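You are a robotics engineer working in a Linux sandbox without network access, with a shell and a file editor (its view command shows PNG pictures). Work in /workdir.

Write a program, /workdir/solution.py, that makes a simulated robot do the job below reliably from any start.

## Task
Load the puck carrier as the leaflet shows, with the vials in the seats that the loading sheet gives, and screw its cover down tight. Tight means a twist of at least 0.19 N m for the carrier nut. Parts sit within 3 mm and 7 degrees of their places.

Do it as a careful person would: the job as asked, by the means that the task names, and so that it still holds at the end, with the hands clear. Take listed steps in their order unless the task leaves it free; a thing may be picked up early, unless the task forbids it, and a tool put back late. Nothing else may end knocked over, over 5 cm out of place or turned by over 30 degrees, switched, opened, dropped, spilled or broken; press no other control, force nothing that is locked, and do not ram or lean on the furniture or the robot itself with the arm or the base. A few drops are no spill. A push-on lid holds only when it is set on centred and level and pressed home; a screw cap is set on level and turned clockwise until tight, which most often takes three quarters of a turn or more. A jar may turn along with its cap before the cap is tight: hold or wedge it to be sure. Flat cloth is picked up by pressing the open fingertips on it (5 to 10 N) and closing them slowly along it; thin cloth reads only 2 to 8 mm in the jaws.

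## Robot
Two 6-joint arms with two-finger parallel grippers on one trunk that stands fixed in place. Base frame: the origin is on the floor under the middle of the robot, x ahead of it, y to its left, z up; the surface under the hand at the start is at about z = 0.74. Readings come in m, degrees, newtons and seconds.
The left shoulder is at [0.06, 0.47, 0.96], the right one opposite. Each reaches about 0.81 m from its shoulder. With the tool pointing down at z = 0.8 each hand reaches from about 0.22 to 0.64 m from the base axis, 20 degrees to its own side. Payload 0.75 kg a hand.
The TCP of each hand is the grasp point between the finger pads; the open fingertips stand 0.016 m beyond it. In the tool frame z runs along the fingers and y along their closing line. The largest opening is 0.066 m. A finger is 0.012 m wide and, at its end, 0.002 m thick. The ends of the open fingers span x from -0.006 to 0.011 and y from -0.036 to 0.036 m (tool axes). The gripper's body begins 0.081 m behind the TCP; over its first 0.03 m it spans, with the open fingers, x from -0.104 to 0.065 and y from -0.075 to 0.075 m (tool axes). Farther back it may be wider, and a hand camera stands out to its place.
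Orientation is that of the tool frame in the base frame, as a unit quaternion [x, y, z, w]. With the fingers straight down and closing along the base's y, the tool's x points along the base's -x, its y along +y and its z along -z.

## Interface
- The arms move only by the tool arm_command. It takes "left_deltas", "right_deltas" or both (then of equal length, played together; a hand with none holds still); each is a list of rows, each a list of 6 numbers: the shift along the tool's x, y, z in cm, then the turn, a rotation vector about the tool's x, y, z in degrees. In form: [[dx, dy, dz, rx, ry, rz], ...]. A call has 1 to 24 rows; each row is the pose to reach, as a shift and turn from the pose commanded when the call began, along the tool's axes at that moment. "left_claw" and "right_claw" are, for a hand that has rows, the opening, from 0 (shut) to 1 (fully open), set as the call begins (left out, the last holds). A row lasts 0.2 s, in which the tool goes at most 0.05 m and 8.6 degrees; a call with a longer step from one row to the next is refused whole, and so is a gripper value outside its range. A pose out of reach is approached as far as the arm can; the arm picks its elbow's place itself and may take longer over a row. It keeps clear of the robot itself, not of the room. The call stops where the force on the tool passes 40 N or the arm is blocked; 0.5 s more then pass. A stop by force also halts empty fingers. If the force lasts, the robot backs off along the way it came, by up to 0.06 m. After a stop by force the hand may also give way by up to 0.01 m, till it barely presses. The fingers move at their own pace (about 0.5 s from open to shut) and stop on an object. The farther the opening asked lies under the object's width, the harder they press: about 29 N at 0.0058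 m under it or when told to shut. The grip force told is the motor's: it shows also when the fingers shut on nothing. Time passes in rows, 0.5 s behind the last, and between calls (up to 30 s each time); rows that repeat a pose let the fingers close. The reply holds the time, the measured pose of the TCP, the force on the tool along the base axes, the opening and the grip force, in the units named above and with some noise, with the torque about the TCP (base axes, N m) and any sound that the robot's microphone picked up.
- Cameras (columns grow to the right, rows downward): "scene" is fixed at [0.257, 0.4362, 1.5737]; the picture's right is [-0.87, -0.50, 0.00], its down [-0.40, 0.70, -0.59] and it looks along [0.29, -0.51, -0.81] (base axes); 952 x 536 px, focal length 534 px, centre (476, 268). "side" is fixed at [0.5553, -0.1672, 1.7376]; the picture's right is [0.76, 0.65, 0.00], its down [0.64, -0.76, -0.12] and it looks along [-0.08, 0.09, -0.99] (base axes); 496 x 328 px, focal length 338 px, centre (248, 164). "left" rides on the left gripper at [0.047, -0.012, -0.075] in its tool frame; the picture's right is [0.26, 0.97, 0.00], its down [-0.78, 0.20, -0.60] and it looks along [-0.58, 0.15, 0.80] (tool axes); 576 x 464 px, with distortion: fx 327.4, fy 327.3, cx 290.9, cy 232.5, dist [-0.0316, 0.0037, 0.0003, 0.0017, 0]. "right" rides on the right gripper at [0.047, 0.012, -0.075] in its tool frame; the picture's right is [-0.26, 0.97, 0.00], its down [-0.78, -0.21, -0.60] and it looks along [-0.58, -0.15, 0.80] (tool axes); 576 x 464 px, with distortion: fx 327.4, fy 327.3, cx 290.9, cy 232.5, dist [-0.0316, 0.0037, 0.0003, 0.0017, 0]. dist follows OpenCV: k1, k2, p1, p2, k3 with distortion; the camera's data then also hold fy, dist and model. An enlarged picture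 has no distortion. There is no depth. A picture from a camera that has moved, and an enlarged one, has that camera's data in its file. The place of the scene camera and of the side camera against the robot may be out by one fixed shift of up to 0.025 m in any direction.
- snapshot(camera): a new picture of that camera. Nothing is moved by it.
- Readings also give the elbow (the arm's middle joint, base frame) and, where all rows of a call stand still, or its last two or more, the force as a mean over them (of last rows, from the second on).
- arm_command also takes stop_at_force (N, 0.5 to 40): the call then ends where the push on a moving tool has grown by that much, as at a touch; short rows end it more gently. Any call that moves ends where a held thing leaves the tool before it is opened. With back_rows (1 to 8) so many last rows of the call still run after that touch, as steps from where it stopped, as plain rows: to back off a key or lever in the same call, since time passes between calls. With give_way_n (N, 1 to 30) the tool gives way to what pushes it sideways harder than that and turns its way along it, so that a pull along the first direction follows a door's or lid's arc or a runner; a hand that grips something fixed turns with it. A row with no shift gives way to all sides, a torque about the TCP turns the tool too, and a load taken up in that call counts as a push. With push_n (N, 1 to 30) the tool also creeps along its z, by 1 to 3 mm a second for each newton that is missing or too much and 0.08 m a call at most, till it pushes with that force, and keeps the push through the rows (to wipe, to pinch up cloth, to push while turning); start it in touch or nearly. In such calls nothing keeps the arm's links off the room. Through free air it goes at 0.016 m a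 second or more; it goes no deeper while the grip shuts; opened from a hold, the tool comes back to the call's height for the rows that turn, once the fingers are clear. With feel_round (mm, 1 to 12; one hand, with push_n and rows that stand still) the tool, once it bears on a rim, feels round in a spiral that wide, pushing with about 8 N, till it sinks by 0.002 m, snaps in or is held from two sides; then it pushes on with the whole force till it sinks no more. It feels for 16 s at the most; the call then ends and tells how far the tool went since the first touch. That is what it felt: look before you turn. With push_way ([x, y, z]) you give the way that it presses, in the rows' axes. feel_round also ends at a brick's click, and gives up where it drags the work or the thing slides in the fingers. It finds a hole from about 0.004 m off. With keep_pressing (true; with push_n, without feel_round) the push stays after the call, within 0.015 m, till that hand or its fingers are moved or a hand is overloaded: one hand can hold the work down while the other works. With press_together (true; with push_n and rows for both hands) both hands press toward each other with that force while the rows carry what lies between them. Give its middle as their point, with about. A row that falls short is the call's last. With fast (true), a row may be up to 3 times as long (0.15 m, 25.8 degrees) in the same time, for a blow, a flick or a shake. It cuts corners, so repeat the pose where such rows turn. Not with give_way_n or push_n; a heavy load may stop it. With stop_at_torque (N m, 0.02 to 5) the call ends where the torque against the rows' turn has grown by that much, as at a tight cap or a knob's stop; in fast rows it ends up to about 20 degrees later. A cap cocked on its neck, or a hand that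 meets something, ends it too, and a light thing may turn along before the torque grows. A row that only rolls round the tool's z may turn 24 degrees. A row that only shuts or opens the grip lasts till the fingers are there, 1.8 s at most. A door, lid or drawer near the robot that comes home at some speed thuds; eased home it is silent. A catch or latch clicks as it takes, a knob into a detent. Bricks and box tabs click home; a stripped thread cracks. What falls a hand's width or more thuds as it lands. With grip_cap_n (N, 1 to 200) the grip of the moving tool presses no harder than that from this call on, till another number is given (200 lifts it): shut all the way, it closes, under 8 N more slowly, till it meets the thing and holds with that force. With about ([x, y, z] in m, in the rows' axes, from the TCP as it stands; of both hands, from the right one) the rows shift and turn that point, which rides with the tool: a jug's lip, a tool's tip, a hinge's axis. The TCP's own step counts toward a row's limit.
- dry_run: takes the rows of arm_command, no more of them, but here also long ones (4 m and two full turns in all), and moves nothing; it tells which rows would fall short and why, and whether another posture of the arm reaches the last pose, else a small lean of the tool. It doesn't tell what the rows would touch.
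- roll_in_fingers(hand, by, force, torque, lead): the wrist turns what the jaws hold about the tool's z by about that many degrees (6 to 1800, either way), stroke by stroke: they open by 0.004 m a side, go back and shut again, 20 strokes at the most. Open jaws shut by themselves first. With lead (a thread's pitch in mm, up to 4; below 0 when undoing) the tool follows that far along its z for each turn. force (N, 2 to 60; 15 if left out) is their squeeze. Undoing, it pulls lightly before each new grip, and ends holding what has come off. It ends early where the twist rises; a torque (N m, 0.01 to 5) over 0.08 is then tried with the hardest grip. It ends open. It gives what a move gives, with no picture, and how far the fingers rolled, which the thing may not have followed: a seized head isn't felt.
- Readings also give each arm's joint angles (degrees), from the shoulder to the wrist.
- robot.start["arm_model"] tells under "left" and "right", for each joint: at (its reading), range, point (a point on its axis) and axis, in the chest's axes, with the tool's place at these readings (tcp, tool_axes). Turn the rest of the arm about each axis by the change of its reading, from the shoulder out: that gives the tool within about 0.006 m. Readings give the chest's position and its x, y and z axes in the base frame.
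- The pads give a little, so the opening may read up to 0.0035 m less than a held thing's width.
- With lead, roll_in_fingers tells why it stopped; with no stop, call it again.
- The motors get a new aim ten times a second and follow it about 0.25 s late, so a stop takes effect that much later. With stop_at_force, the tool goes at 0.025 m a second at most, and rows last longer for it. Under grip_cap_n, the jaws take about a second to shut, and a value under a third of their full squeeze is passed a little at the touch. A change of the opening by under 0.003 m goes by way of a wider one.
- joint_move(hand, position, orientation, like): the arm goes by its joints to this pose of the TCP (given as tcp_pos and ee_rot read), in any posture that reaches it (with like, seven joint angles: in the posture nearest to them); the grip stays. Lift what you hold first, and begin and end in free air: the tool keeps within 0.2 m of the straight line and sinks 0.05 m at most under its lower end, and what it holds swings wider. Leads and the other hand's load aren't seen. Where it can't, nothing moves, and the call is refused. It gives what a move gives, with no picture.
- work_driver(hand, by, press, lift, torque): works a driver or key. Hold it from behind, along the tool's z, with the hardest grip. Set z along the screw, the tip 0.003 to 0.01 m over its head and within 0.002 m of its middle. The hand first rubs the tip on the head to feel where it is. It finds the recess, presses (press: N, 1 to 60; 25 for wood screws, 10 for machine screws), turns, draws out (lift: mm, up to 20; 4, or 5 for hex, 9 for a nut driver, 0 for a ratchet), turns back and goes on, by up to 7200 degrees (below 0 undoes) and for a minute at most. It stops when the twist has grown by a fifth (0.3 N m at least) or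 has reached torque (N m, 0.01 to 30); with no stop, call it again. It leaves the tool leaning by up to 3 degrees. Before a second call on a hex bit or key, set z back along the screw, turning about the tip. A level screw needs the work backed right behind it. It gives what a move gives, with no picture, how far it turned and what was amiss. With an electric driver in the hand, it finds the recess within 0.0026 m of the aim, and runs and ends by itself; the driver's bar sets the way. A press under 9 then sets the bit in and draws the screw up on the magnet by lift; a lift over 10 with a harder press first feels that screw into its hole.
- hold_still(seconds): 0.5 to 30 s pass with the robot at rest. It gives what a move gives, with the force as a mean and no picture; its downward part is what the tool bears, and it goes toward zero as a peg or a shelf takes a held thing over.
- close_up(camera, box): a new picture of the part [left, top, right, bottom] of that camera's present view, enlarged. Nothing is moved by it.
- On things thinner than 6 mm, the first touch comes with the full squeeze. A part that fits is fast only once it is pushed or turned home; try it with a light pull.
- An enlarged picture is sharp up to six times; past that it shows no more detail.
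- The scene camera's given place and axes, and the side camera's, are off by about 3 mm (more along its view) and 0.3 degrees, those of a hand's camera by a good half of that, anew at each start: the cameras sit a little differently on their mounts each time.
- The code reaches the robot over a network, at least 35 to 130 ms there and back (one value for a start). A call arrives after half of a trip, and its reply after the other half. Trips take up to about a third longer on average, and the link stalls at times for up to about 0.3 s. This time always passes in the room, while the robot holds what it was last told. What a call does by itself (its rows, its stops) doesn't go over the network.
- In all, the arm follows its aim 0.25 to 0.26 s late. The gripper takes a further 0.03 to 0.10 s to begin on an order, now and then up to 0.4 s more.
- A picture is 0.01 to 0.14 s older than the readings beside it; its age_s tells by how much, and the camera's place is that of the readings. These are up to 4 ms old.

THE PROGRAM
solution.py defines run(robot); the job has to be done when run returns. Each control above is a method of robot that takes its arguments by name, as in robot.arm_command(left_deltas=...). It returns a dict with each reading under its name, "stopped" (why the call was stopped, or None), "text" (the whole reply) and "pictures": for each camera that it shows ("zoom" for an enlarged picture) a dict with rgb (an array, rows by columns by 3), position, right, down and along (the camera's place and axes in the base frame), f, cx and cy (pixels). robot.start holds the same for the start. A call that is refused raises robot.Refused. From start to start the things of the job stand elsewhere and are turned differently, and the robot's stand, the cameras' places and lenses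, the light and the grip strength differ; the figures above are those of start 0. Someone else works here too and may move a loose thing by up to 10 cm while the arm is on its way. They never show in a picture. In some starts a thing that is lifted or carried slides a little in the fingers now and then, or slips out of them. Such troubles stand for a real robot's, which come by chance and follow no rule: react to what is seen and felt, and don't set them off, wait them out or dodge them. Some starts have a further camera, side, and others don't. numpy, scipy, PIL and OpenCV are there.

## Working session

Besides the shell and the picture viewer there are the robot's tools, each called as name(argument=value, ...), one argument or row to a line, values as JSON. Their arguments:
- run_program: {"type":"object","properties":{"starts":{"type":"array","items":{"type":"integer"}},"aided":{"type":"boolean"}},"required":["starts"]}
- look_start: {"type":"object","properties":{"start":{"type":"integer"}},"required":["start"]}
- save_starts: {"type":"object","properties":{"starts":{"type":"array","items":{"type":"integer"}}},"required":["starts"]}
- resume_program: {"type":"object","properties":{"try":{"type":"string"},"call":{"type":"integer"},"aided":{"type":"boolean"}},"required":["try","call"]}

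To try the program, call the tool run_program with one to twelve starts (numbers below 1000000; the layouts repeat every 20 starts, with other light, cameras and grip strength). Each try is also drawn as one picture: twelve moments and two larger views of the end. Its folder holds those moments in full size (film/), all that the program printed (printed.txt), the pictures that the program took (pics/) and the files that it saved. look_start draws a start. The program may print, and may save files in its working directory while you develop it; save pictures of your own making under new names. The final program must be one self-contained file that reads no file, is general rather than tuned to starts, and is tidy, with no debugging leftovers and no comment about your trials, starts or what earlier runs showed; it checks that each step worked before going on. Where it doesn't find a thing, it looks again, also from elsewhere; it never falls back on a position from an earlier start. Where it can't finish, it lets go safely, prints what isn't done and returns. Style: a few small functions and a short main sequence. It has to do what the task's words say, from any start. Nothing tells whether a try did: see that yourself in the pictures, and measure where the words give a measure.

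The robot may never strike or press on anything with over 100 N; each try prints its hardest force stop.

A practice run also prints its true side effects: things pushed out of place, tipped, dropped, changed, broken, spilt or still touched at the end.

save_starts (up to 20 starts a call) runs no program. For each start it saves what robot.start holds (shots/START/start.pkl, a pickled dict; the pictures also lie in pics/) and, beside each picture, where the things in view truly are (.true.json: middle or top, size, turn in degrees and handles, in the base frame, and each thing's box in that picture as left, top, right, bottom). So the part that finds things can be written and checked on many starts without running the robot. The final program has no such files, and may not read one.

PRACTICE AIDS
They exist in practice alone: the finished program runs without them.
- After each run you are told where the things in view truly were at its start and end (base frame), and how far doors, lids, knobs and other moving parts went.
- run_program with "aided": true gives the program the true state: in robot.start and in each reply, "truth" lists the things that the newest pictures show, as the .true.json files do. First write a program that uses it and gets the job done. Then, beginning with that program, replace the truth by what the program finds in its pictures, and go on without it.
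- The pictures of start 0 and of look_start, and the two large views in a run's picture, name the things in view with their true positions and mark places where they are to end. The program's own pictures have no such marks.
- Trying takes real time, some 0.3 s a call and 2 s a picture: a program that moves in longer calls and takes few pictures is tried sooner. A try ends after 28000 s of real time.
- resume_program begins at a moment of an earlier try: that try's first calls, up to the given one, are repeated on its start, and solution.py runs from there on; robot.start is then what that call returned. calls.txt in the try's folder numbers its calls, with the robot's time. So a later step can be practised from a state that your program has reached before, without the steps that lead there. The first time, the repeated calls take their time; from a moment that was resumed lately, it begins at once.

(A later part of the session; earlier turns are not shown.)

```bash
cd /workdir && cat w/src/30_* w/src/40_*
```

```text
# ---------------------------------------------------------------- seeing

HUES = {"red": 28, "orange": 56, "yellow": 82, "green": 150, "teal": 205, "blue": 245, "purple": 298}
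FOUND, SURE = 0.33, 0.53  # ratings of a fit: the least that counts, and one that leaves no doubt


class Picture:
    """A camera's picture as log brightness and two log colour ratios, and the camera's pose.

    Hands are those that may be in the picture; the first of them carries the camera.
    """

    def __init__(self, data, hands=()):
        self.hands = hands
        self.pose = hands[0].pose @ hands[0].mount if hands else camera_pose(data)
        self.focal = np.array([data["f"], data.get("fy", data["f"])])
        self.centre = np.array([data["cx"], data["cy"]]) - 0.5
        self.distortion = data.get("dist", np.zeros(5))
        self.size = np.array(data["rgb"].shape[1::-1])
        logs = np.log(cv2.GaussianBlur(data["rgb"].astype("f4"), (0, 0), 0.9) + 20)
        self.tone = logs @ np.array([[1 / 3, 1, 0.5], [1 / 3, -1, 0.5], [1 / 3, 0, -1]], "f4")
        tints = self.tone[::4, ::4, 1:].reshape(-1, 2)
        self.tone[..., 1:] -= np.median(np.r_[tints[norm(tints, axis=1) < 0.35], [[0, 0]]], axis=0)

    def pixels(self, frame, points):
        """Where points, given in a frame, appear."""
        ahead = apply(inv(self.pose) @ frame, points)
        x, y = np.moveaxis(ahead[..., :2] / np.maximum(ahead[..., 2:], 1), -1, 0)
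        k1, k2, p1, p2, _ = self.distortion
        r = np.minimum(x * x + y * y, 3)
        gain = 1 + k1 * r + k2 * r * r + 2 * p1 * y + 2 * p2 * x
        return np.stack([x * gain + p2 * r, y * gain + p1 * r], axis=-1) * self.focal + self.centre

    def sample(self, pixels):
        grid = pixels.astype("f4").reshape(len(pixels), -1, 2)
        tones = cv2.remap(self.tone, grid, None, cv2.INTER_LINEAR, borderMode=cv2.BORDER_REPLICATE)
        return tones.reshape(*pixels.shape[:-1], 3)

    def holds(self, pixels):
        return ((pixels > 3) & (pixels < self.size - 4)).all(axis=-1)

    def scale(self, frame):
        """Pixels to the millimetre at a place."""
        return self.focal[0] / norm(frame[:3, 3] - self.pose[:3, 3])

    def box(self, frame, radius):
        """The part of the picture that shows a radius round a place."""
        half = self.size / 2 * np.clip(2 * radius * self.scale(frame) / self.size[1], 1 / 6, 0.95)
        middle = np.clip(self.pixels(frame, np.zeros(3)), half, self.size - half)
        return np.r_[middle - half, middle + half].round().astype(int).tolist()


def camera_pose(data):
    axes = Rotation.from_matrix(np.c_[data["right"], data["down"], data["along"]]).as_matrix()
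    return pose(np.array(data["position"]) * 1000, axes)


def tint_of(colour):
    return turn("z", HUES[colour])[:2, 0] if colour in HUES else np.zeros(2)


def colour_of(tone):
    """The name of a tone's colour; a bright tone without one has None."""
    if norm(tone[1:]) > 0.25:
        return max(HUES, key=lambda colour: tint_of(colour) @ tone[1:])
    return "black" if tone[0] < np.log(110) else None


def behind_rods(points, eye, rods):
    hidden, rays = np.zeros(len(points), bool), eye - points
    for x, y, radius, bottom, top in rods:
        enter, leave = np.sort((np.array([[bottom], [top]]) - points[:, 2]) / (rays[:, 2] + 1e-9), axis=0).clip(0, 1)
        offset = points[:, :2] - (x, y)
        nearest = np.clip(-(offset * rays[:, :2]).sum(1) / (rays[:, :2] ** 2 + 1e-9).sum(1), enter, leave)
        hidden |= (leave > enter + 1e-4) & (norm(offset + nearest[:, None] * rays[:, :2], axis=1) < radius - 0.1)
    return hidden


def behind_fingers(points, eye, opening):
    """Which points the fingers hide from an eye; all are given in the tool's frame."""
    rays = points - eye
    depths = np.minimum(norm(eye) + np.arange(-75, 35, 2.5), norm(rays, axis=1)[:, None] - 2)
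    return finger_gap(eye + depths[..., None] * unit(rays)[:, None], opening).min(axis=1) < 0.8


def in_sight(picture, thing, points):
    """Which points of a thing are hidden neither by its neighbours nor by fingers and their load."""
    free = picture.holds(picture.pixels(thing.pose, points))
    for other in thing.root().family() + [load for hand in picture.hands for load in hand.children]:
        into = inv(other.pose)
        free &= ~behind_rods(apply(into @ thing.pose, points), (into @ picture.pose)[:3, 3], other.rods + other.bulk)
    for hand in picture.hands:
        into = hand.mount @ inv(picture.pose) if hand is picture.hands[0] else inv(hand.pose)
        free &= ~behind_fingers(apply(into @ thing.pose, points), (into @ picture.pose)[:3, 3], hand.opening)
    return free


def outline(picture, thing, alone=False):
    """The edge samples of a thing, and of what it carries, that the picture should show."""
    edges = []
    for member in [thing] if alone else thing.family():
        eye = (inv(member.pose) @ picture.pose)[:3, 3]
        own = [member.edges[(unit(eye - member.edges[:, :3]) * member.edges[:, 6:]).sum(1) > 0.05]]
        for x, y, radius, bottom, top in member.rods:
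            bearing = np.arctan2(eye[1] - y, eye[0] - x)
            aside = np.arccos(min(radius / np.hypot(eye[0] - x, eye[1] - y), 1))
            for angle in (bearing + aside, bearing - aside):
                foot = x + radius * np.cos(angle), y + radius * np.sin(angle)
                own.append(line((*foot, bottom), (*foot, top), int((top - bottom) / 2.5)))
        edges.append(carried(inv(thing.pose) @ member.pose, np.vstack(own)))
    edges = np.vstack(edges)
    return edges[in_sight(picture, thing, edges[:, :3])]


def spots_of(thing):
    """The spots of a thing and of what it carries: their points and their tints."""
    rows = [np.r_[apply(inv(thing.pose) @ member.pose, point), tint_of(colour)]
            for member in thing.family() for point, colour in member.spots if colour in HUES]
    return np.hsplit(np.reshape(rows, (-1, 5)), [3])


def colours_agree(picture, thing):
    """The share of a thing's spots in sight that have their colour."""
    points, tints = spots_of(thing)
    seen = in_sight(picture, thing, points)
    if seen.sum() < 3:
        return 1.0
    tones = picture.sample(picture.pixels(thing.pose, points[seen]))[:, 1:]
    return np.mean((tones * tints[seen]).sum(1) > np.maximum(0.1, 0.85 * norm(tones, axis=1)))


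def nearest_edges(picture, pixels, normals, window, faint):
    """For each sample, how far along its normal the picture has an edge, and how good that is."""
    steps = np.arange(-np.ceil(2.5 * window) - 1, np.ceil(2.5 * window) + 1.01, 0.5)
    across = pixels[:, None] + steps[:, None] * normals[:, None]
    strips = [picture.sample(across + k * normals[:, None, ::-1] * (1, -1)) for k in (-1.5, 0, 1.5)]
    mean = sum(strips) / 3
    contrast = norm(mean[:, 4:] - mean[:, :-4], axis=2)
    askew = norm(strips[0] - strips[2], axis=2)[:, 3:-3] / 1.5
    before, here, after, steps = contrast[:, :-2], contrast[:, 1:-1], contrast[:, 2:], steps[3:-3]
    merit = (here > before) * (here >= after) * np.exp(-0.5 * (steps / window) ** 2)
    merit = merit * here / (here + faint) * np.maximum(1 - (askew / (here + 1e-6)) ** 2, 0)
    best = np.arange(len(pixels)), merit.argmax(axis=1)
    bend = np.minimum(before[best] - 2 * here[best] + after[best], -1e-6)
    return steps[best[1]] + np.clip(0.25 * (before[best] - after[best]) / bend, -0.25, 0.25), merit[best]


def edge_pull(picture, frame, edges, slack, faint):
    """The normal equations that move edge samples onto the picture's edges, and their merits."""
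    points, window = edges[:, :3], slack * max(picture.scale(frame), 2.5)
    pixels = picture.pixels(frame, points)
    normals = unit(picture.pixels(frame, points + 0.1 * edges[:, 3:6]) - pixels)[:, ::-1] * (1, -1)
    misses, merits = nearest_edges(picture, pixels, normals, window, faint)
    slopes = np.array([((picture.pixels(frame @ nudge(step / 100), points) - pixels) * normals).sum(1) * 100
                       for step in np.eye(6)])
    weighted = slopes * merits / (window + 0.5) ** 2
    return weighted @ slopes.T, weighted @ misses, merits.sum(), len(merits)


def fit(pictures, thing, spread, slack=1.6, alone=False):
    """Move a thing onto the pictures' edges, which lie within about slack of it, and rate the fit.

    Spread tells how unsure its pose is: three shifts and three turns, in its own axes.
    """
    guess, firmness = thing.pose, np.diag(1 / np.square(spread))
    enough = 0.4 * min(len(thing.edges), 300)
    for slacks in (np.geomspace(slack, 0.45, 9), (0.8, 0.45, 0.45)):
        views = [(picture, outline(picture, thing, alone)) for picture in pictures]
        if sum(len(edges) for _, edges in views) < enough / 2:
            return 0.0
        for near in slacks:
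            pulls = [edge_pull(picture, thing.pose, edges, near, thing.faint) for picture, edges in views if len(edges)]
            stiffness, pull, merit, count = map(sum, zip(*pulls))
            pull = pull - firmness @ step_of(inv(guess) @ thing.pose)
            thing.pose = thing.pose @ nudge(np.linalg.solve(stiffness + firmness, pull))
    return merit / max(count, enough) * min(colours_agree(pictures[0], thing) + thing.fading, 1)


def plan_view(picture, plane, cell, half, faint):
    """The picture laid onto a level plane: edge directions (angles doubled) and tints per cell."""
    ticks = (np.arange(4 * half + 2) - 2 * half - 0.5) * cell / 2
    pixels = picture.pixels(plane, np.dstack([*np.meshgrid(ticks, ticks), np.zeros((len(ticks),) * 2)]))
    tones = cv2.GaussianBlur(picture.sample(pixels), (0, 0), 0.8)
    dy, dx = np.gradient(tones, axis=(0, 1))
    slope = np.sqrt((dx * dx + dy * dy).sum(2, keepdims=True))
    directions = np.dstack([(dx * dx - dy * dy).sum(2), 2 * (dx * dy).sum(2)]) / (slope * (slope + faint / 2) + 1e-9)
    tints = tones[..., 1:] / np.maximum(norm(tones[..., 1:], axis=2, keepdims=True), 0.5)
    field = (np.dstack([directions, tints]) * picture.holds(pixels)[..., None]).astype("f4")
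    return cv2.resize(cv2.GaussianBlur(field, (0, 0), 1), None, fx=0.5, fy=0.5, interpolation=cv2.INTER_AREA)


def likely_poses(picture, thing, guess, reach, swing):
    """Rated poses of a standing thing within reach of a guess and turned by up to swing."""
    thing.pose = guess
    edges = outline(picture, thing) if swing < 180 else thing.edges[thing.edges[:, 8] > 0]
    points, tints = spots_of(thing)
    plane = flat(*raised(guess, thing.face)[:3, 3])
    eye = picture.pose[:3, 3] - plane[:3, 3]
    cell = max(thing.radius / 60, 1.5 / picture.scale(plane), 0.8)
    half, cells = int(1.3 * thing.radius / cell) + 8, int(reach / cell)
    field = plan_view(picture, plane, cell, half + cells, thing.faint)

    def cast(frame, places):
        rays = apply(inv(plane) @ frame, places) - eye
        return (eye[:2] - rays[:, :2] * eye[2] / np.minimum(rays[:, 2:], -1)) / cell + half

    rated = []
    for yaw in np.linspace(-swing, swing, 2 * int(np.radians(swing) * thing.radius / cell / 1.5 + 0.5) + 1):
        frame = guess @ flat(0, 0, 0, yaw)
        places = cast(frame, np.r_[edges[:, :3], points])
        x, y = unit(cast(frame, edges[:, :3] + 0.1 * edges[:, 3:6]) - places[:len(edges)]).T
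        values = np.r_[np.c_[y * y - x * x, -2 * x * y, 0 * x, 0 * x], np.c_[0 * tints, 3 * tints]]
        stencil = np.zeros((2 * half + 3, 2 * half + 3, 4), "f4")
        np.add.at(stencil, tuple(np.clip(places + 1.5, 0, 2 * half + 2).astype(int).T[::-1]), values)
        votes = cv2.matchTemplate(field, stencil[1:-1, 1:-1], cv2.TM_CCORR)
        for _ in range(3):
            _, vote, _, peak = cv2.minMaxLoc(votes)
            rated.append((vote, flat(*(np.array(peak) - cells) * cell, 0) @ frame))
            cv2.circle(votes, peak, 4, -1e6, -1)
    return rated


def best_fit(picture, thing, rated, count, spread):
    """The rating and pose of the best fit from so many of the best rated poses that differ."""
    starts = []
    for _, frame in sorted(rated, key=lambda entry: -entry[0]):
        if len(starts) < count and all(norm(step_of(inv(frame) @ other)) > 5 for other in starts):
            starts.append(frame)
    results = []
    for frame in starts:
        thing.pose = frame
        results.append((fit([picture], thing, spread), thing.pose))
    return max(results, key=lambda result: result[0])


def locate(picture, thing, reach, swing, spread):
    """Search the picture round a thing's last pose; give the best rating and its pose.

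    Unless the find is sure, it also allows for a hand's camera being higher or steeper than read.
    """
    guess, count = thing.pose, 8 if swing == 180 else 3
    rated = [(np.inf, guess)] + likely_poses(picture, thing, guess, reach, swing)
    results = [best_fit(picture, thing, rated, count, spread)]
    if picture.hands and results[0][0] < SURE:
        eye, across = pose(picture.pose[:3, 3]), unit(np.cross(guess[:3, 3] - picture.pose[:3, 3], UP))
        errors = [pose(UP * min(reach, 20) * share) for share in (-0.4, -0.2, 0.2, 0.4)]
        errors += [eye @ nudge(np.r_[0, 0, 0, across * pitch]) @ inv(eye) for pitch in (-3, 3) if reach > 30]
        for error in errors:
            rated = likely_poses(picture, thing, error @ guess, reach, swing)
            results.append(best_fit(picture, thing, rated, count // 3 + 1, spread))
    results.append(best_fit(picture, thing, results, 1, spread))
    thing.pose = guess
    return max(results, key=lambda result: result[0])


# ---------------------------------------------------------------- the arms

SHOULDERS = {"left": np.array([60.0, 470.0, 960.0]), "right": np.array([60.0, -470.0, 960.0])}
UPPER_ARM, FOREARM, WRIST_TO_TCP = np.array([59.55, 0.0, 300.0]), 300.0, 200.0
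LOWEST_ELBOW = turn("y", 70) @ UPPER_ARM
PLAY = np.array([0.3, 0.72, 0.41, 0.11, 0.13, 0.18])  # about how far friction lets each joint trail its aim
PINCH = np.array([1.5, 0.0, 10.0])  # where the pads bear, in the tool's frame
WIDE_OPEN = 66.0
TRAVEL_HEIGHT = TABLE + 145


class Trouble(Exception):
    """A step did not work."""


def tool_at(shoulder, joints):
    upper = turn("ZY", joints[:2])
    lower = upper @ turn("Y", joints[2])
    tool = lower @ turn("ZYZ", joints[3:])
    return pose(shoulder + upper @ UPPER_ARM + lower[:, 2] * FOREARM + tool[:, 2] * WRIST_TO_TCP, tool)


def joint_rates(shoulder, joints):
    """How the tool shifts and turns, in its own axes, for each degree of each joint."""
    back = inv(tool_at(shoulder, joints))
    return np.array([step_of(back @ tool_at(shoulder, joints + step / 100)) * 100 for step in np.eye(6)]).T


def grasp(point, heading, lean):
    """The tool's pose that pinches a point from above, the fingers leaning towards the heading."""
    return pose(point, turn("ZY", (heading, 180 - lean))) @ pose(-PINCH)


def backed(tool, distance):
    """The tool drawn back so that its camera keeps the pinched point in view."""
    return tool @ pose((distance / 3, 0, -distance))


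class Hand:
    """An arm with its gripper and camera. Its pose is the reading, set right by what it has seen."""

    def __init__(self, robot, side):
        self.robot, self.side, self.shoulder = robot, side, SHOULDERS[side]
        self.other, self.children, self.picked_at = None, [], None
        self.skew = np.eye(4)  # the true tool against the read one, before the wrist's roll
        self.play, self.trail = PLAY, np.zeros(6)  # trail is where each joint's aim lies within its play
        self.note(robot.start)
        self.mount = inv(self.read) @ camera_pose(robot.start["pictures"][side])

    def note(self, reply):
        axes = Rotation.from_quat(reply[f"{self.side}_ee_rot"]).as_matrix()
        self.read = pose(np.array(reply[f"{self.side}_tcp_pos"]) * 1000, axes)
        self.opening = reply[f"{self.side}_gripper_width"] * 1000
        self.force = norm(reply[f"{self.side}_wrist_force"])
        signs = (-1, 1, 1, -1, 1, -1) if self.side == "left" else 1
        self.joints = np.delete(reply[f"{self.side}_joint angles"], 2) * signs
        return reply

    @property
    def pose(self):
        roll = nudge((0, 0, 0, 0, 0, self.joints[5]))
        return self.read @ roll.T @ self.skew @ roll

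    def as_read(self, tool):
        """What the motors would read with the tool at a pose."""
        roll = flat(0, 0, 0, self.joints[5] + self.swing(self.read) - self.swing(tool))
        return tool @ roll.T @ inv(self.skew) @ roll

    def level(self, seen):
        """Learn the tool's skew from a thing that was seen tilted but stands level; give its pose."""
        righting = Rotation.align_vectors([UP], [seen[:3, 2]])[0].as_matrix()
        before, roll = self.pose, flat(0, 0, 0, self.joints[5])
        self.skew = roll @ inv(self.read) @ pose(before[:3, 3], righting @ before[:3, :3]) @ roll.T
        return self.pose @ inv(before) @ seen

    def bearing(self, frame):
        x, y, _ = frame[:3, 3] - self.shoulder
        return np.degrees(np.arctan2(y, x))

    def swing(self, tool):
        """How far a pose of the tool is turned from the arm's own direction."""
        return wrap(yaw_of(tool) + 180 - self.bearing(tool))

    def spare_reach(self, tool):
        x, y, z = apply(self.as_read(tool), -UP * WRIST_TO_TCP) - self.shoulder
        return FOREARM - 12 - norm((np.hypot(x, y), 0, z) - LOWEST_ELBOW)

    def within_reach(self, tool):
        inward = turn("z", self.bearing(tool @ pose(-UP * WRIST_TO_TCP)))[:, 0]
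        return pose(inward * 1.2 * min(self.spare_reach(tool), 0)) @ tool

    def spans(self, thing):
        return -3.5 < self.opening - thing.width < 1.5

    def picture(self, around=None, radius=None):
        """A picture of the whole view, or an enlarged one of a radius round a frame."""
        if around is None:
            return Picture(self.robot.snapshot(camera=self.side)["pictures"][self.side], (self, self.other))
        whole = Picture(self.robot.start["pictures"][self.side], (self,))
        reply = self.robot.close_up(camera=self.side, box=whole.box(around, radius))
        return Picture(reply["pictures"]["zoom"], (self, self.other))

    def send(self, steps, **options):
        """Play steps, each a shift and a turn from the present aim, in the tool's axes."""
        begun = np.eye(4)
        for first in range(0, len(steps), 24):
            frames = [nudge(step) for step in steps[first:first + 24]]
            rows = [(step_of(inv(begun) @ frame) / (10, 10, 10, 1, 1, 1)).tolist() for frame in frames]
            reply = self.note(self.robot.arm_command(**{f"{self.side}_deltas": rows}, **options))
            if reply["stopped"] and "stop_at_torque" not in options:
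                raise Trouble(f"the {self.side} arm was stopped: {reply['stopped']}")
            begun = frames[-1]
        return reply

    def grip(self, opening):
        self.send([np.zeros(6)], **{f"{self.side}_claw": float(min(opening / WIDE_OPEN, 1))})

    def move(self, *goals, pace=25):
        """Go through poses of the tool on straight lines, at so many millimetres a row."""
        frames = [np.eye(4)]
        for goal in goals:
            leg = step_of(inv(frames[-1]) @ inv(self.read) @ goal @ inv(self.pose) @ self.read)
            count = int(max(norm(leg[:3]) / pace, norm(leg[3:]) / 6)) + 1
            frames += [frames[-1] @ nudge(leg * (k + 1) / count) for k in range(count)]
        rates = joint_rates(self.shoulder, self.joints)
        trail = np.clip(self.trail + 3 * np.linalg.solve(rates, leg), -self.play, self.play)
        frames[-1] = frames[-1] @ nudge(rates @ (trail - self.trail))
        self.trail = trail
        self.send([step_of(frame) for frame in frames[1:]])

    def travel(self, goal):
        """Go to a pose, over the tops of all parts unless it is close by; the other hand makes way."""
        if norm(goal[:2, 3] - self.other.pose[:2, 3]) < 130:
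            self.other.park()
        for _ in range(2):
            ends = (self.pose, goal) if norm(goal[:2, 3] - self.pose[:2, 3]) > 15 else ()
            tops = [raised(end, max(TRAVEL_HEIGHT - end[2, 3], 0)) for end in ends]
            if abs(self.swing(goal) - self.swing(self.pose)) > 130:
                halfway = flat(*(self.pose + goal)[:2, 3] / 2, TRAVEL_HEIGHT)
                tops.insert(1, grasp(halfway[:3, 3], self.bearing(halfway), 10))
            self.move(*map(self.within_reach, tops), goal)
            if norm(goal[:3, 3] - self.pose[:3, 3]) < 40:
                return
        raise Trouble(f"the {self.side} arm does not get where it is sent")

    def park(self):
        place = flat(280, 0.55 * self.shoulder[1], TRAVEL_HEIGHT + 40)
        if norm(place[:3, 3] - self.pose[:3, 3]) > 40:
            self.travel(grasp(place[:3, 3], self.bearing(place), 15))

    def steer(self, point, target, pace=6):
        """Take a point of the tool straight to a target by shifts alone, making up for joint play.

        Turns are carried out in coarse lumps, so they would spoil fine moves. Gives the way left.
        """
        rates = joint_rates(self.shoulder, self.joints)
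        per_shift = inv(rates)[:, :3]
        at_point = rates[:3] + np.cross(np.radians(rates[3:].T), point).T
        way = (target - apply(self.pose, point)) @ self.read[:3, :3]
        count = int(norm(way) / pace) + 1
        shift, gone, steps, before = np.zeros(3), np.zeros(6), [], self.read
        for k in range(count):
            shift = shift + way / count
            for _ in range(300):
                aims = self.trail + per_shift @ shift
                reached = np.clip(gone, aims - self.play, aims + self.play)
                shift = shift + 0.3 * (way * (k + 1) / count - at_point @ reached)
            gone = reached
            steps.append(np.r_[shift, 0, 0, 0])
        self.send(steps)
        self.learn_play(aims, gone, np.linalg.solve(rates, step_of(inv(before) @ self.read)))
        return target - apply(self.pose, point)

    def learn_play(self, aims, expected, moved):
        """Update play and trail from how far the joints went; one that reverses crosses all its play."""
        crossed = (np.sign(expected) * self.trail < -0.7 * self.play) & (abs(expected) < 1) & (self.force < 7)
        excess = np.clip(np.sign(expected) * (moved - expected), -0.15, 0.4)
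        self.play = np.clip(self.play - 0.15 * crossed * excess, 0.6 * PLAY, 1.15 * PLAY)
        self.trail = np.clip(np.where(abs(moved) > 0.25, 10 * moved, aims - moved), -self.play, self.play)

    def settle(self, point, target, within):
        """Steer until the point is within a distance of the upright line through the target."""
        for _ in range(8):
            way = target - apply(self.pose, point)
            if norm(way[:2]) < within and abs(way[2]) < max(within, 1.5):
                return
            left = self.steer(point, target - UP * way[2] * (0 < way[2] < 1.5))
            if self.force > 11 and norm(left) > min(5, 0.7 * norm(way)):
                return self.relax(left)

    def relax(self, left):
        """Take back the part of a way that the hand could not go, so that it stops pressing."""
        back = np.r_[-left @ self.read[:3, :3], 0, 0, 0]
        self.send(np.linspace(0, back, int(norm(left) / 15) + 2)[1:])

    def roll(self, degrees, pace, sink=0.0, **options):
        """Roll the wrist, clockwise as seen from above, at so many degrees a row."""
        steps = np.linspace(0, (0, 0, sink, 0, 0, degrees), int(abs(degrees) / pace) + 2)
        return self.send(steps[1:], **options)

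    def push(self, point, target, pace=3):
        """Steer towards a target that the point may not get to, then take the strain off the arm."""
        left = self.steer(point, target, pace)
        if norm(left) > 2:
            self.relax(left)
```

```bash
cd /workdir && cat w/src/50_* w/src/60_*
```

```text
# ---------------------------------------------------------------- finding things

FAR_END = 680  # the hands reach no farther ahead; what shows beyond is a drawing on the leaflet
LEDGES = (6, 24, 42, 62)  # heights over the table near which a fallen thing may come to rest


def survey(robot, thing, reach):
    """Search round a thing's last place with the fixed cameras, for a hand to have a closer look."""
    best, found = 0.8 * FOUND, thing.pose
    for camera in sorted({"scene", "side"} & set(robot.start["pictures"])):
        whole = Picture(robot.start["pictures"][camera])
        reply = robot.close_up(camera=camera, box=whole.box(thing.pose, reach + thing.radius))
        rating, seen = locate(Picture(reply["pictures"]["zoom"]), thing, reach, 180, (20, 20, 8, 0.3, 0.3, 10))
        if rating > best and seen[0, 3] < FAR_END:
            best, found = rating, flat(*seen[:2, 3], thing.pose[2, 3], yaw_of(seen))
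        if best > FOUND + 0.12:
            break
    thing.pose = found


def calibrate(hand):
    """Find how the hand's camera sits on its mount from the open fingers in its picture."""
    fingers = make_fingers(hand.opening)
    for turned in (0, 25, -25):
        hand.move(hand.pose @ flat(0, 0, 0, turned))
        picture = hand.picture()
        picture.hands, results = (), []
        for x, y in itertools.product((-2, 2), repeat=2):
            fingers.pose = hand.pose @ flat(x, y, 0)
            results.append((fit([picture], fingers, (4, 4, 3, 0.15, 0.15, 0.15), slack=3), fingers.pose))
        rating, seen = max(results, key=lambda result: result[0])
        if rating > FOUND:
            hand.mount = inv(seen) @ picture.pose
            return
    raise Trouble(f"the {hand.side} camera does not show its fingers")


def recognise(picture, thing, reach, swing, heights=()):
    """The pose in which a standing thing shows in a hand's picture, or None."""
    guess, tilt, results = thing.pose, thing.radius / 50, [(FOUND, None)]
    for z in TABLE + np.array(heights) if heights else [guess[2, 3]]:
        thing.pose = raised(guess, z - guess[2, 3])
        results.append(locate(picture, thing, reach, swing, (15, 15, 10, tilt, tilt, 10 if swing else 0.1)))
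    thing.pose = guess
    return max(results, key=lambda result: result[0])[1]


def look(hand, thing, reach=20, swing=6, heights=()):
    """Update a standing thing's pose from where the hand is; give the picture, or None if unseen."""
    picture = hand.picture()
    seen = recognise(picture, thing, reach, swing, heights)
    if seen is None:
        return None
    thing.pose = hand.level(seen)
    picture.pose = hand.pose @ hand.mount
    return picture


def viewpoint(hand, frame, distance, lean, aside=0):
    views = [backed(grasp(frame[:3, 3], hand.bearing(frame) + aside, more), distance) for more in range(lean, 60, 3)]
    return next((view for view in views if hand.spare_reach(view) > 10), views[-1])


def find(hand, thing, heights=()):
    """Look for a standing thing from well above it, from other sides and with the fixed cameras."""
    for aside, reach in ((0, 130), (25, 130), (-25, 400), (0, 0)):
        hand.travel(viewpoint(hand, raised(thing.pose, thing.face), 100 + 0.5 * thing.radius, 5, aside))
        picture = look(hand, thing, 40, 12) or look(hand, thing, 120, 180, heights)
        if picture:
            return picture
        if reach:
            hand.park()
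            hand.other.park()
            survey(hand.robot, thing, reach)
    raise Trouble(f"the {thing.name} is not to be seen")


def approach(hand, thing, hover, known=False):
    """Bring the hand to hover(), a pose by a standing thing, and see the thing from there."""
    for attempt in range(3):
        if attempt or not known:
            find(hand, thing)
        for _ in range(3):
            hand.travel(hover())
            picture = look(hand, thing)
            if not picture:
                break
            if norm(step_of(inv(hand.pose) @ hover())) < 8:
                return picture
    raise Trouble(f"the hand does not get to the {thing.name}")


def read_colours(hand, thing, points):
    """The colours round some points of a thing, each seen alike from two viewpoints."""
    votes = [Counter() for _ in points]
    for distance, aside in ((190, 0), (225, 0), (210, -20), (210, 20), (170, 0)):
        picture = approach(hand, thing, lambda: viewpoint(hand, thing.pose, distance, 0, aside), any(votes))
        for point, vote in zip(points, votes):
            ring = arc(point, 2, 8)[:, :3]
            if in_sight(picture, thing, ring).all():
                vote[colour_of(np.median(picture.sample(picture.pixels(thing.pose, ring)), axis=0))] += 1
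        if all(max(vote.values(), default=0) >= 2 for vote in votes):
            return [max(vote, key=vote.get) for vote in votes]
    raise Trouble(f"the colours on the {thing.name} cannot be made out")


def read_board(hand, board):
    """Note the vials that stand on the board, and give the sheet's (puck, seat, colour) entries."""
    caps = [apply(slot, (0, 0, VIAL_TOP - 3)) for slot in SLOTS]
    dots = [apply(diagram, (*seat, 0)) for diagram in DIAGRAMS for seat in SEATS]
    rings = [apply(diagram, (32, 0, 0)) for diagram in DIAGRAMS]
    colours = iter(read_colours(hand, board, caps + dots + rings))
    caps, dots, rings = [[next(colours) for _ in points] for points in (caps, dots, rings)]
    if set(rings) != set(WELLS) or any(dots.count(colour) > caps.count(colour) for colour in dots if colour):
        raise Trouble("the sheet does not read as a load of these pucks and vials")
    for slot, colour in zip(SLOTS, caps):
        if colour:
            make_vial(colour).attach(board, slot)
    return [(*place, colour) for place, colour in zip(itertools.product(rings, SEATS), dots) if colour]


# ---------------------------------------------------------------- handling things

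SETTLED = (0.5, 0.5, 0.3, 0.2, 0.2, 0.7)  # how unsure the pose of a thing is that sits in its place
BODY_CORNERS = [(65, 0, -64), (-104, 0, -81)]  # what comes lowest when a gripper leans either way


def clearance(tool, opening, things):
    """The least gap that a gripper's fingers, camera and body leave to the boards and to some things' rods."""
    gaps = list(apply(tool, BODY_CORNERS)[:, 2] - TABLE - BOARD_TOP)
    for thing in things:
        for x, y, radius, bottom, top in thing.rods:
            points = apply(inv(tool) @ thing.pose, np.linspace((x, y, bottom), (x, y, top), 12))
            to_camera = norm(points - np.clip(points, (51, -8, -81), (51, 8, -81)), axis=1) - 17
            gaps.append(np.min([finger_gap(points, opening), to_camera, points[:, 2] + 78]) - radius)
    return min(gaps)


def leaning(hand, frame, least):
    """A grasp of a frame's origin that leans along its x no more than the arm's reach asks for."""
    tools = [frame @ grasp((0, 0, 0), 0, lean) for lean in range(least, 45, 4)]
    return next((tool for tool in tools if hand.spare_reach(tool) > 0), tools[-1])


def reach_for(hand, thing, grip, above, known):
    """Lower the open fingers round a thing to grip(), a pose of the tool; tell if they get there."""
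    approach(hand, thing.root(), lambda: raised(grip(), above), known)
    goal = grip()
    hand.grip(thing.width + 16)
    hand.move(raised(goal, above - 5))
    leeway = (hand.opening - thing.width) / 5
    for height, within in ((16, leeway), (7, leeway + 1), (0, 1.1)):
        target = apply(raised(goal, height), PINCH)
        hand.settle(PINCH, target, within)
        if norm(target - apply(hand.pose, PINCH)) > within + 2.5:
            return False
    return True


def take_hold(hand, thing, grip, above, known=False):
    if reach_for(hand, thing, grip, above, known):
        hand.grip(0)
    if not hand.spans(thing):
        raise Trouble(f"the fingers missed the {thing.name}")


def let_go(hand, rise, gap=7):
    """Open the fingers a little, draw them up, and only then open them wide."""
    hand.grip(hand.opening + gap)
    hand.steer(PINCH, apply(hand.pose, PINCH) + UP * rise)
    hand.grip(WIDE_OPEN)


def pick_up(hand, thing, grip, known=False):
    if thing.parent is hand:
        return
    take_hold(hand, thing, grip, 28, known)
    thing.attach(hand)
    hand.picked_at = thing.pose
    hand.steer(thing.local[:3, 3], thing.pose[:3, 3] + UP * 40, pace=4)
    if not hand.spans(thing):
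        raise Trouble(f"the {thing.name} slipped from the fingers")


def set_down(hand, thing, place):
    """Lower a held thing by feel onto a free place and let go of it."""
    hand.travel(raised(place, 25) @ inv(thing.local))
    hand.settle(thing.local[:3, 3], raised(place, 14)[:3, 3], 0.8)
    hand.push(thing.local[:3, 3], raised(place, -6)[:3, 3])
    thing.attach(None)
    thing.pose = place
    let_go(hand, 45)


def stand_by(hand, place, aside=0):
    """Post the idle hand where its camera sees a place from the side."""
    hand.travel(viewpoint(hand, raised(place, 10), 215, 38, aside))


def viewpoints(hand, place):
    """Yield once for the idle hand's present post, and again after moving it on round the place."""
    yield
    for aside in (15, 30):
        stand_by(hand, place, -np.sign(hand.shoulder[1]) * aside)
        yield


def watch(hand, home, thing):
    """A picture from the idle hand, with the camera placed by how the thing's home shows in it."""
    carrier = home.root()
    middle = pose((thing.pose + home.pose + carrier.pose)[:3, 3] / 3)
    picture = hand.picture(middle, max(thing.radius + 30, 90))
    seen = recognise(picture, carrier, 45, 12)
    if seen is None:
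        return None
    picture.pose = carrier.pose @ inv(seen) @ picture.pose
    believed = home.pose
    if fit([picture], home, SETTLED, slack=0.8, alone=True) > FOUND:
        picture.pose = believed @ inv(home.pose) @ picture.pose
    home.pose = believed
    return picture


def sight(hand, thing, home, blind=False):
    """Measure with both cameras where a thing is against its home, and tell whether it was seen.

    Blind means that the thing hides its home from the camera of the hand that holds it.
    """
    own = None if blind else look(hand, home.root())
    if own:
        fit([own], home, SETTLED, slack=0.8, alone=True)
    pictures = [picture for picture in (own, watch(hand.other, home, thing)) if picture]
    held, guess, results = thing.parent is hand, thing.local, [(FOUND, thing.pose)]
    for pivot in (0, 10, -10, 20, -20) if held else (0,):  # a held thing may have swung between the pads
        for picture in pictures:
            reach = 30 if held and picture is not own else 6
            thing.local = pose(PINCH, turn("y", pivot)) @ pose(-PINCH) @ guess
            thing.pose = locate(picture, thing, reach, 10 * (not thing.round), (*[reach / 3] * 3, 3, 3, 3))[1]
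            results.append((fit(pictures, thing, (2, 2, 2, 3, 3, 2)), thing.pose))
        rating, thing.pose = max(results, key=lambda result: result[0])
        if rating > FOUND + 0.1:
            break
    return rating > FOUND


def offset(hand, thing, home, local, blind):
    """See how a held thing is shifted and turned against a pose on its home."""
    if not hand.spans(thing):
        raise Trouble(f"the {thing.name} slipped from the fingers")
    if not any(sight(hand, thing, home, blind) for _ in viewpoints(hand.other, home.pose @ local)):
        raise Trouble(f"the {thing.name} is not to be seen over its place")
    return step_of(inv(home.pose @ local) @ thing.pose)


def line_up(hand, thing, home, local, blind):
    """Bring a held thing to a pose in free air over its home, checking by eye until it is there."""
    for _ in range(5):
        off, goal = offset(hand, thing, home, local, blind), home.pose @ local
        askew = norm(off[3:5]) > 2.2 if thing.round else norm(off[3:5]) > 1.3 or abs(off[5]) > 50 / thing.radius
        if askew:
            hand.move(raised(goal, 6) @ inv(thing.local), pace=8)
        hand.settle(thing.local[:3, 3], goal[:3, 3], 1.5 if askew else 0.55)
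        if not askew and norm(off[:2]) < 2.5 and abs(off[2]) < 8:
            return


def ease_in(hand, thing, home, mouth, blind):
    """Lower a held thing in short steps through a pose where it may catch; tell whether it got by."""
    goal, before = home.pose @ mouth, np.inf
    if thing.pose[2, 3] > goal[2, 3] + 5:
        hand.settle(thing.local[:3, 3], raised(goal, 3)[:3, 3], 0.9)
    for _ in range(8):
        height = thing.pose[2, 3] - goal[2, 3]
        if height < -3:
            off = offset(hand, thing, home, mouth, blind)
            return off[2] < -0.8 and norm(off[3:5]) < (7 if thing.round else 4)
        hand.steer(thing.local[:3, 3], raised(goal, height - (3.5 if height < before - 1.2 else 1))[:3, 3])
        before = height
    return False


def put_in(hand, thing, home, local, mouths, blind=False):
    """Carry a held thing to its place on its home, by way of the points over it where it may catch."""
    mouths = [local @ pose(mouth) for mouth in mouths]
    stand_by(hand.other, home.pose @ local)
    hand.travel(home.pose @ raised(mouths[0], 20) @ inv(thing.local))
    for _ in range(4):
        line_up(hand, thing, home, raised(mouths[0], 3), blind)
        if all(ease_in(hand, thing, home, mouth, blind) for mouth in mouths):
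            return hand.push(thing.local[:3, 3], raised(home.pose @ local, -6)[:3, 3])
        hand.settle(thing.local[:3, 3], raised(home.pose @ mouths[0], 8)[:3, 3], 3)
    raise Trouble(f"the {thing.name} does not go in")


def sits(hand, thing, home, local):
    """Tell by eye whether a thing is down in its place."""
    for _ in viewpoints(hand.other, home.pose @ local):
        thing.attach(home, local)
        seen = sight(hand, thing, home)
        off = step_of(inv(local) @ thing.local)
        if seen and norm(off[:2]) < 3 and -5 < off[2] < 2.8 and norm(off[3:5]) < 6.5:
            return True
    return False


def leave(hand, thing, home, local):
    """Let go of a thing, draw the hand up and check that the thing sits in its place."""
    thing.attach(None)
    let_go(hand, 45)
    if not sits(hand, thing, home, local):
        thing.attach(None)
        raise Trouble(f"the {thing.name} does not sit in its place")


def draw_back(hand):
    """After a trouble, note what the hand has lost, let go of what it does not carry, and lift it."""
    for thing in hand.children:
        if not hand.spans(thing):
            thing.attach(None)
            thing.pose = flat(*thing.pose[:2, 3], TABLE + LEDGES[0], yaw_of(thing.pose))
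    rise = np.clip(TRAVEL_HEIGHT - hand.pose[2, 3], 0, 70)
    if hand.children:
        hand.steer(PINCH, apply(hand.pose, PINCH) + UP * rise)
    else:
        let_go(hand, rise)
```

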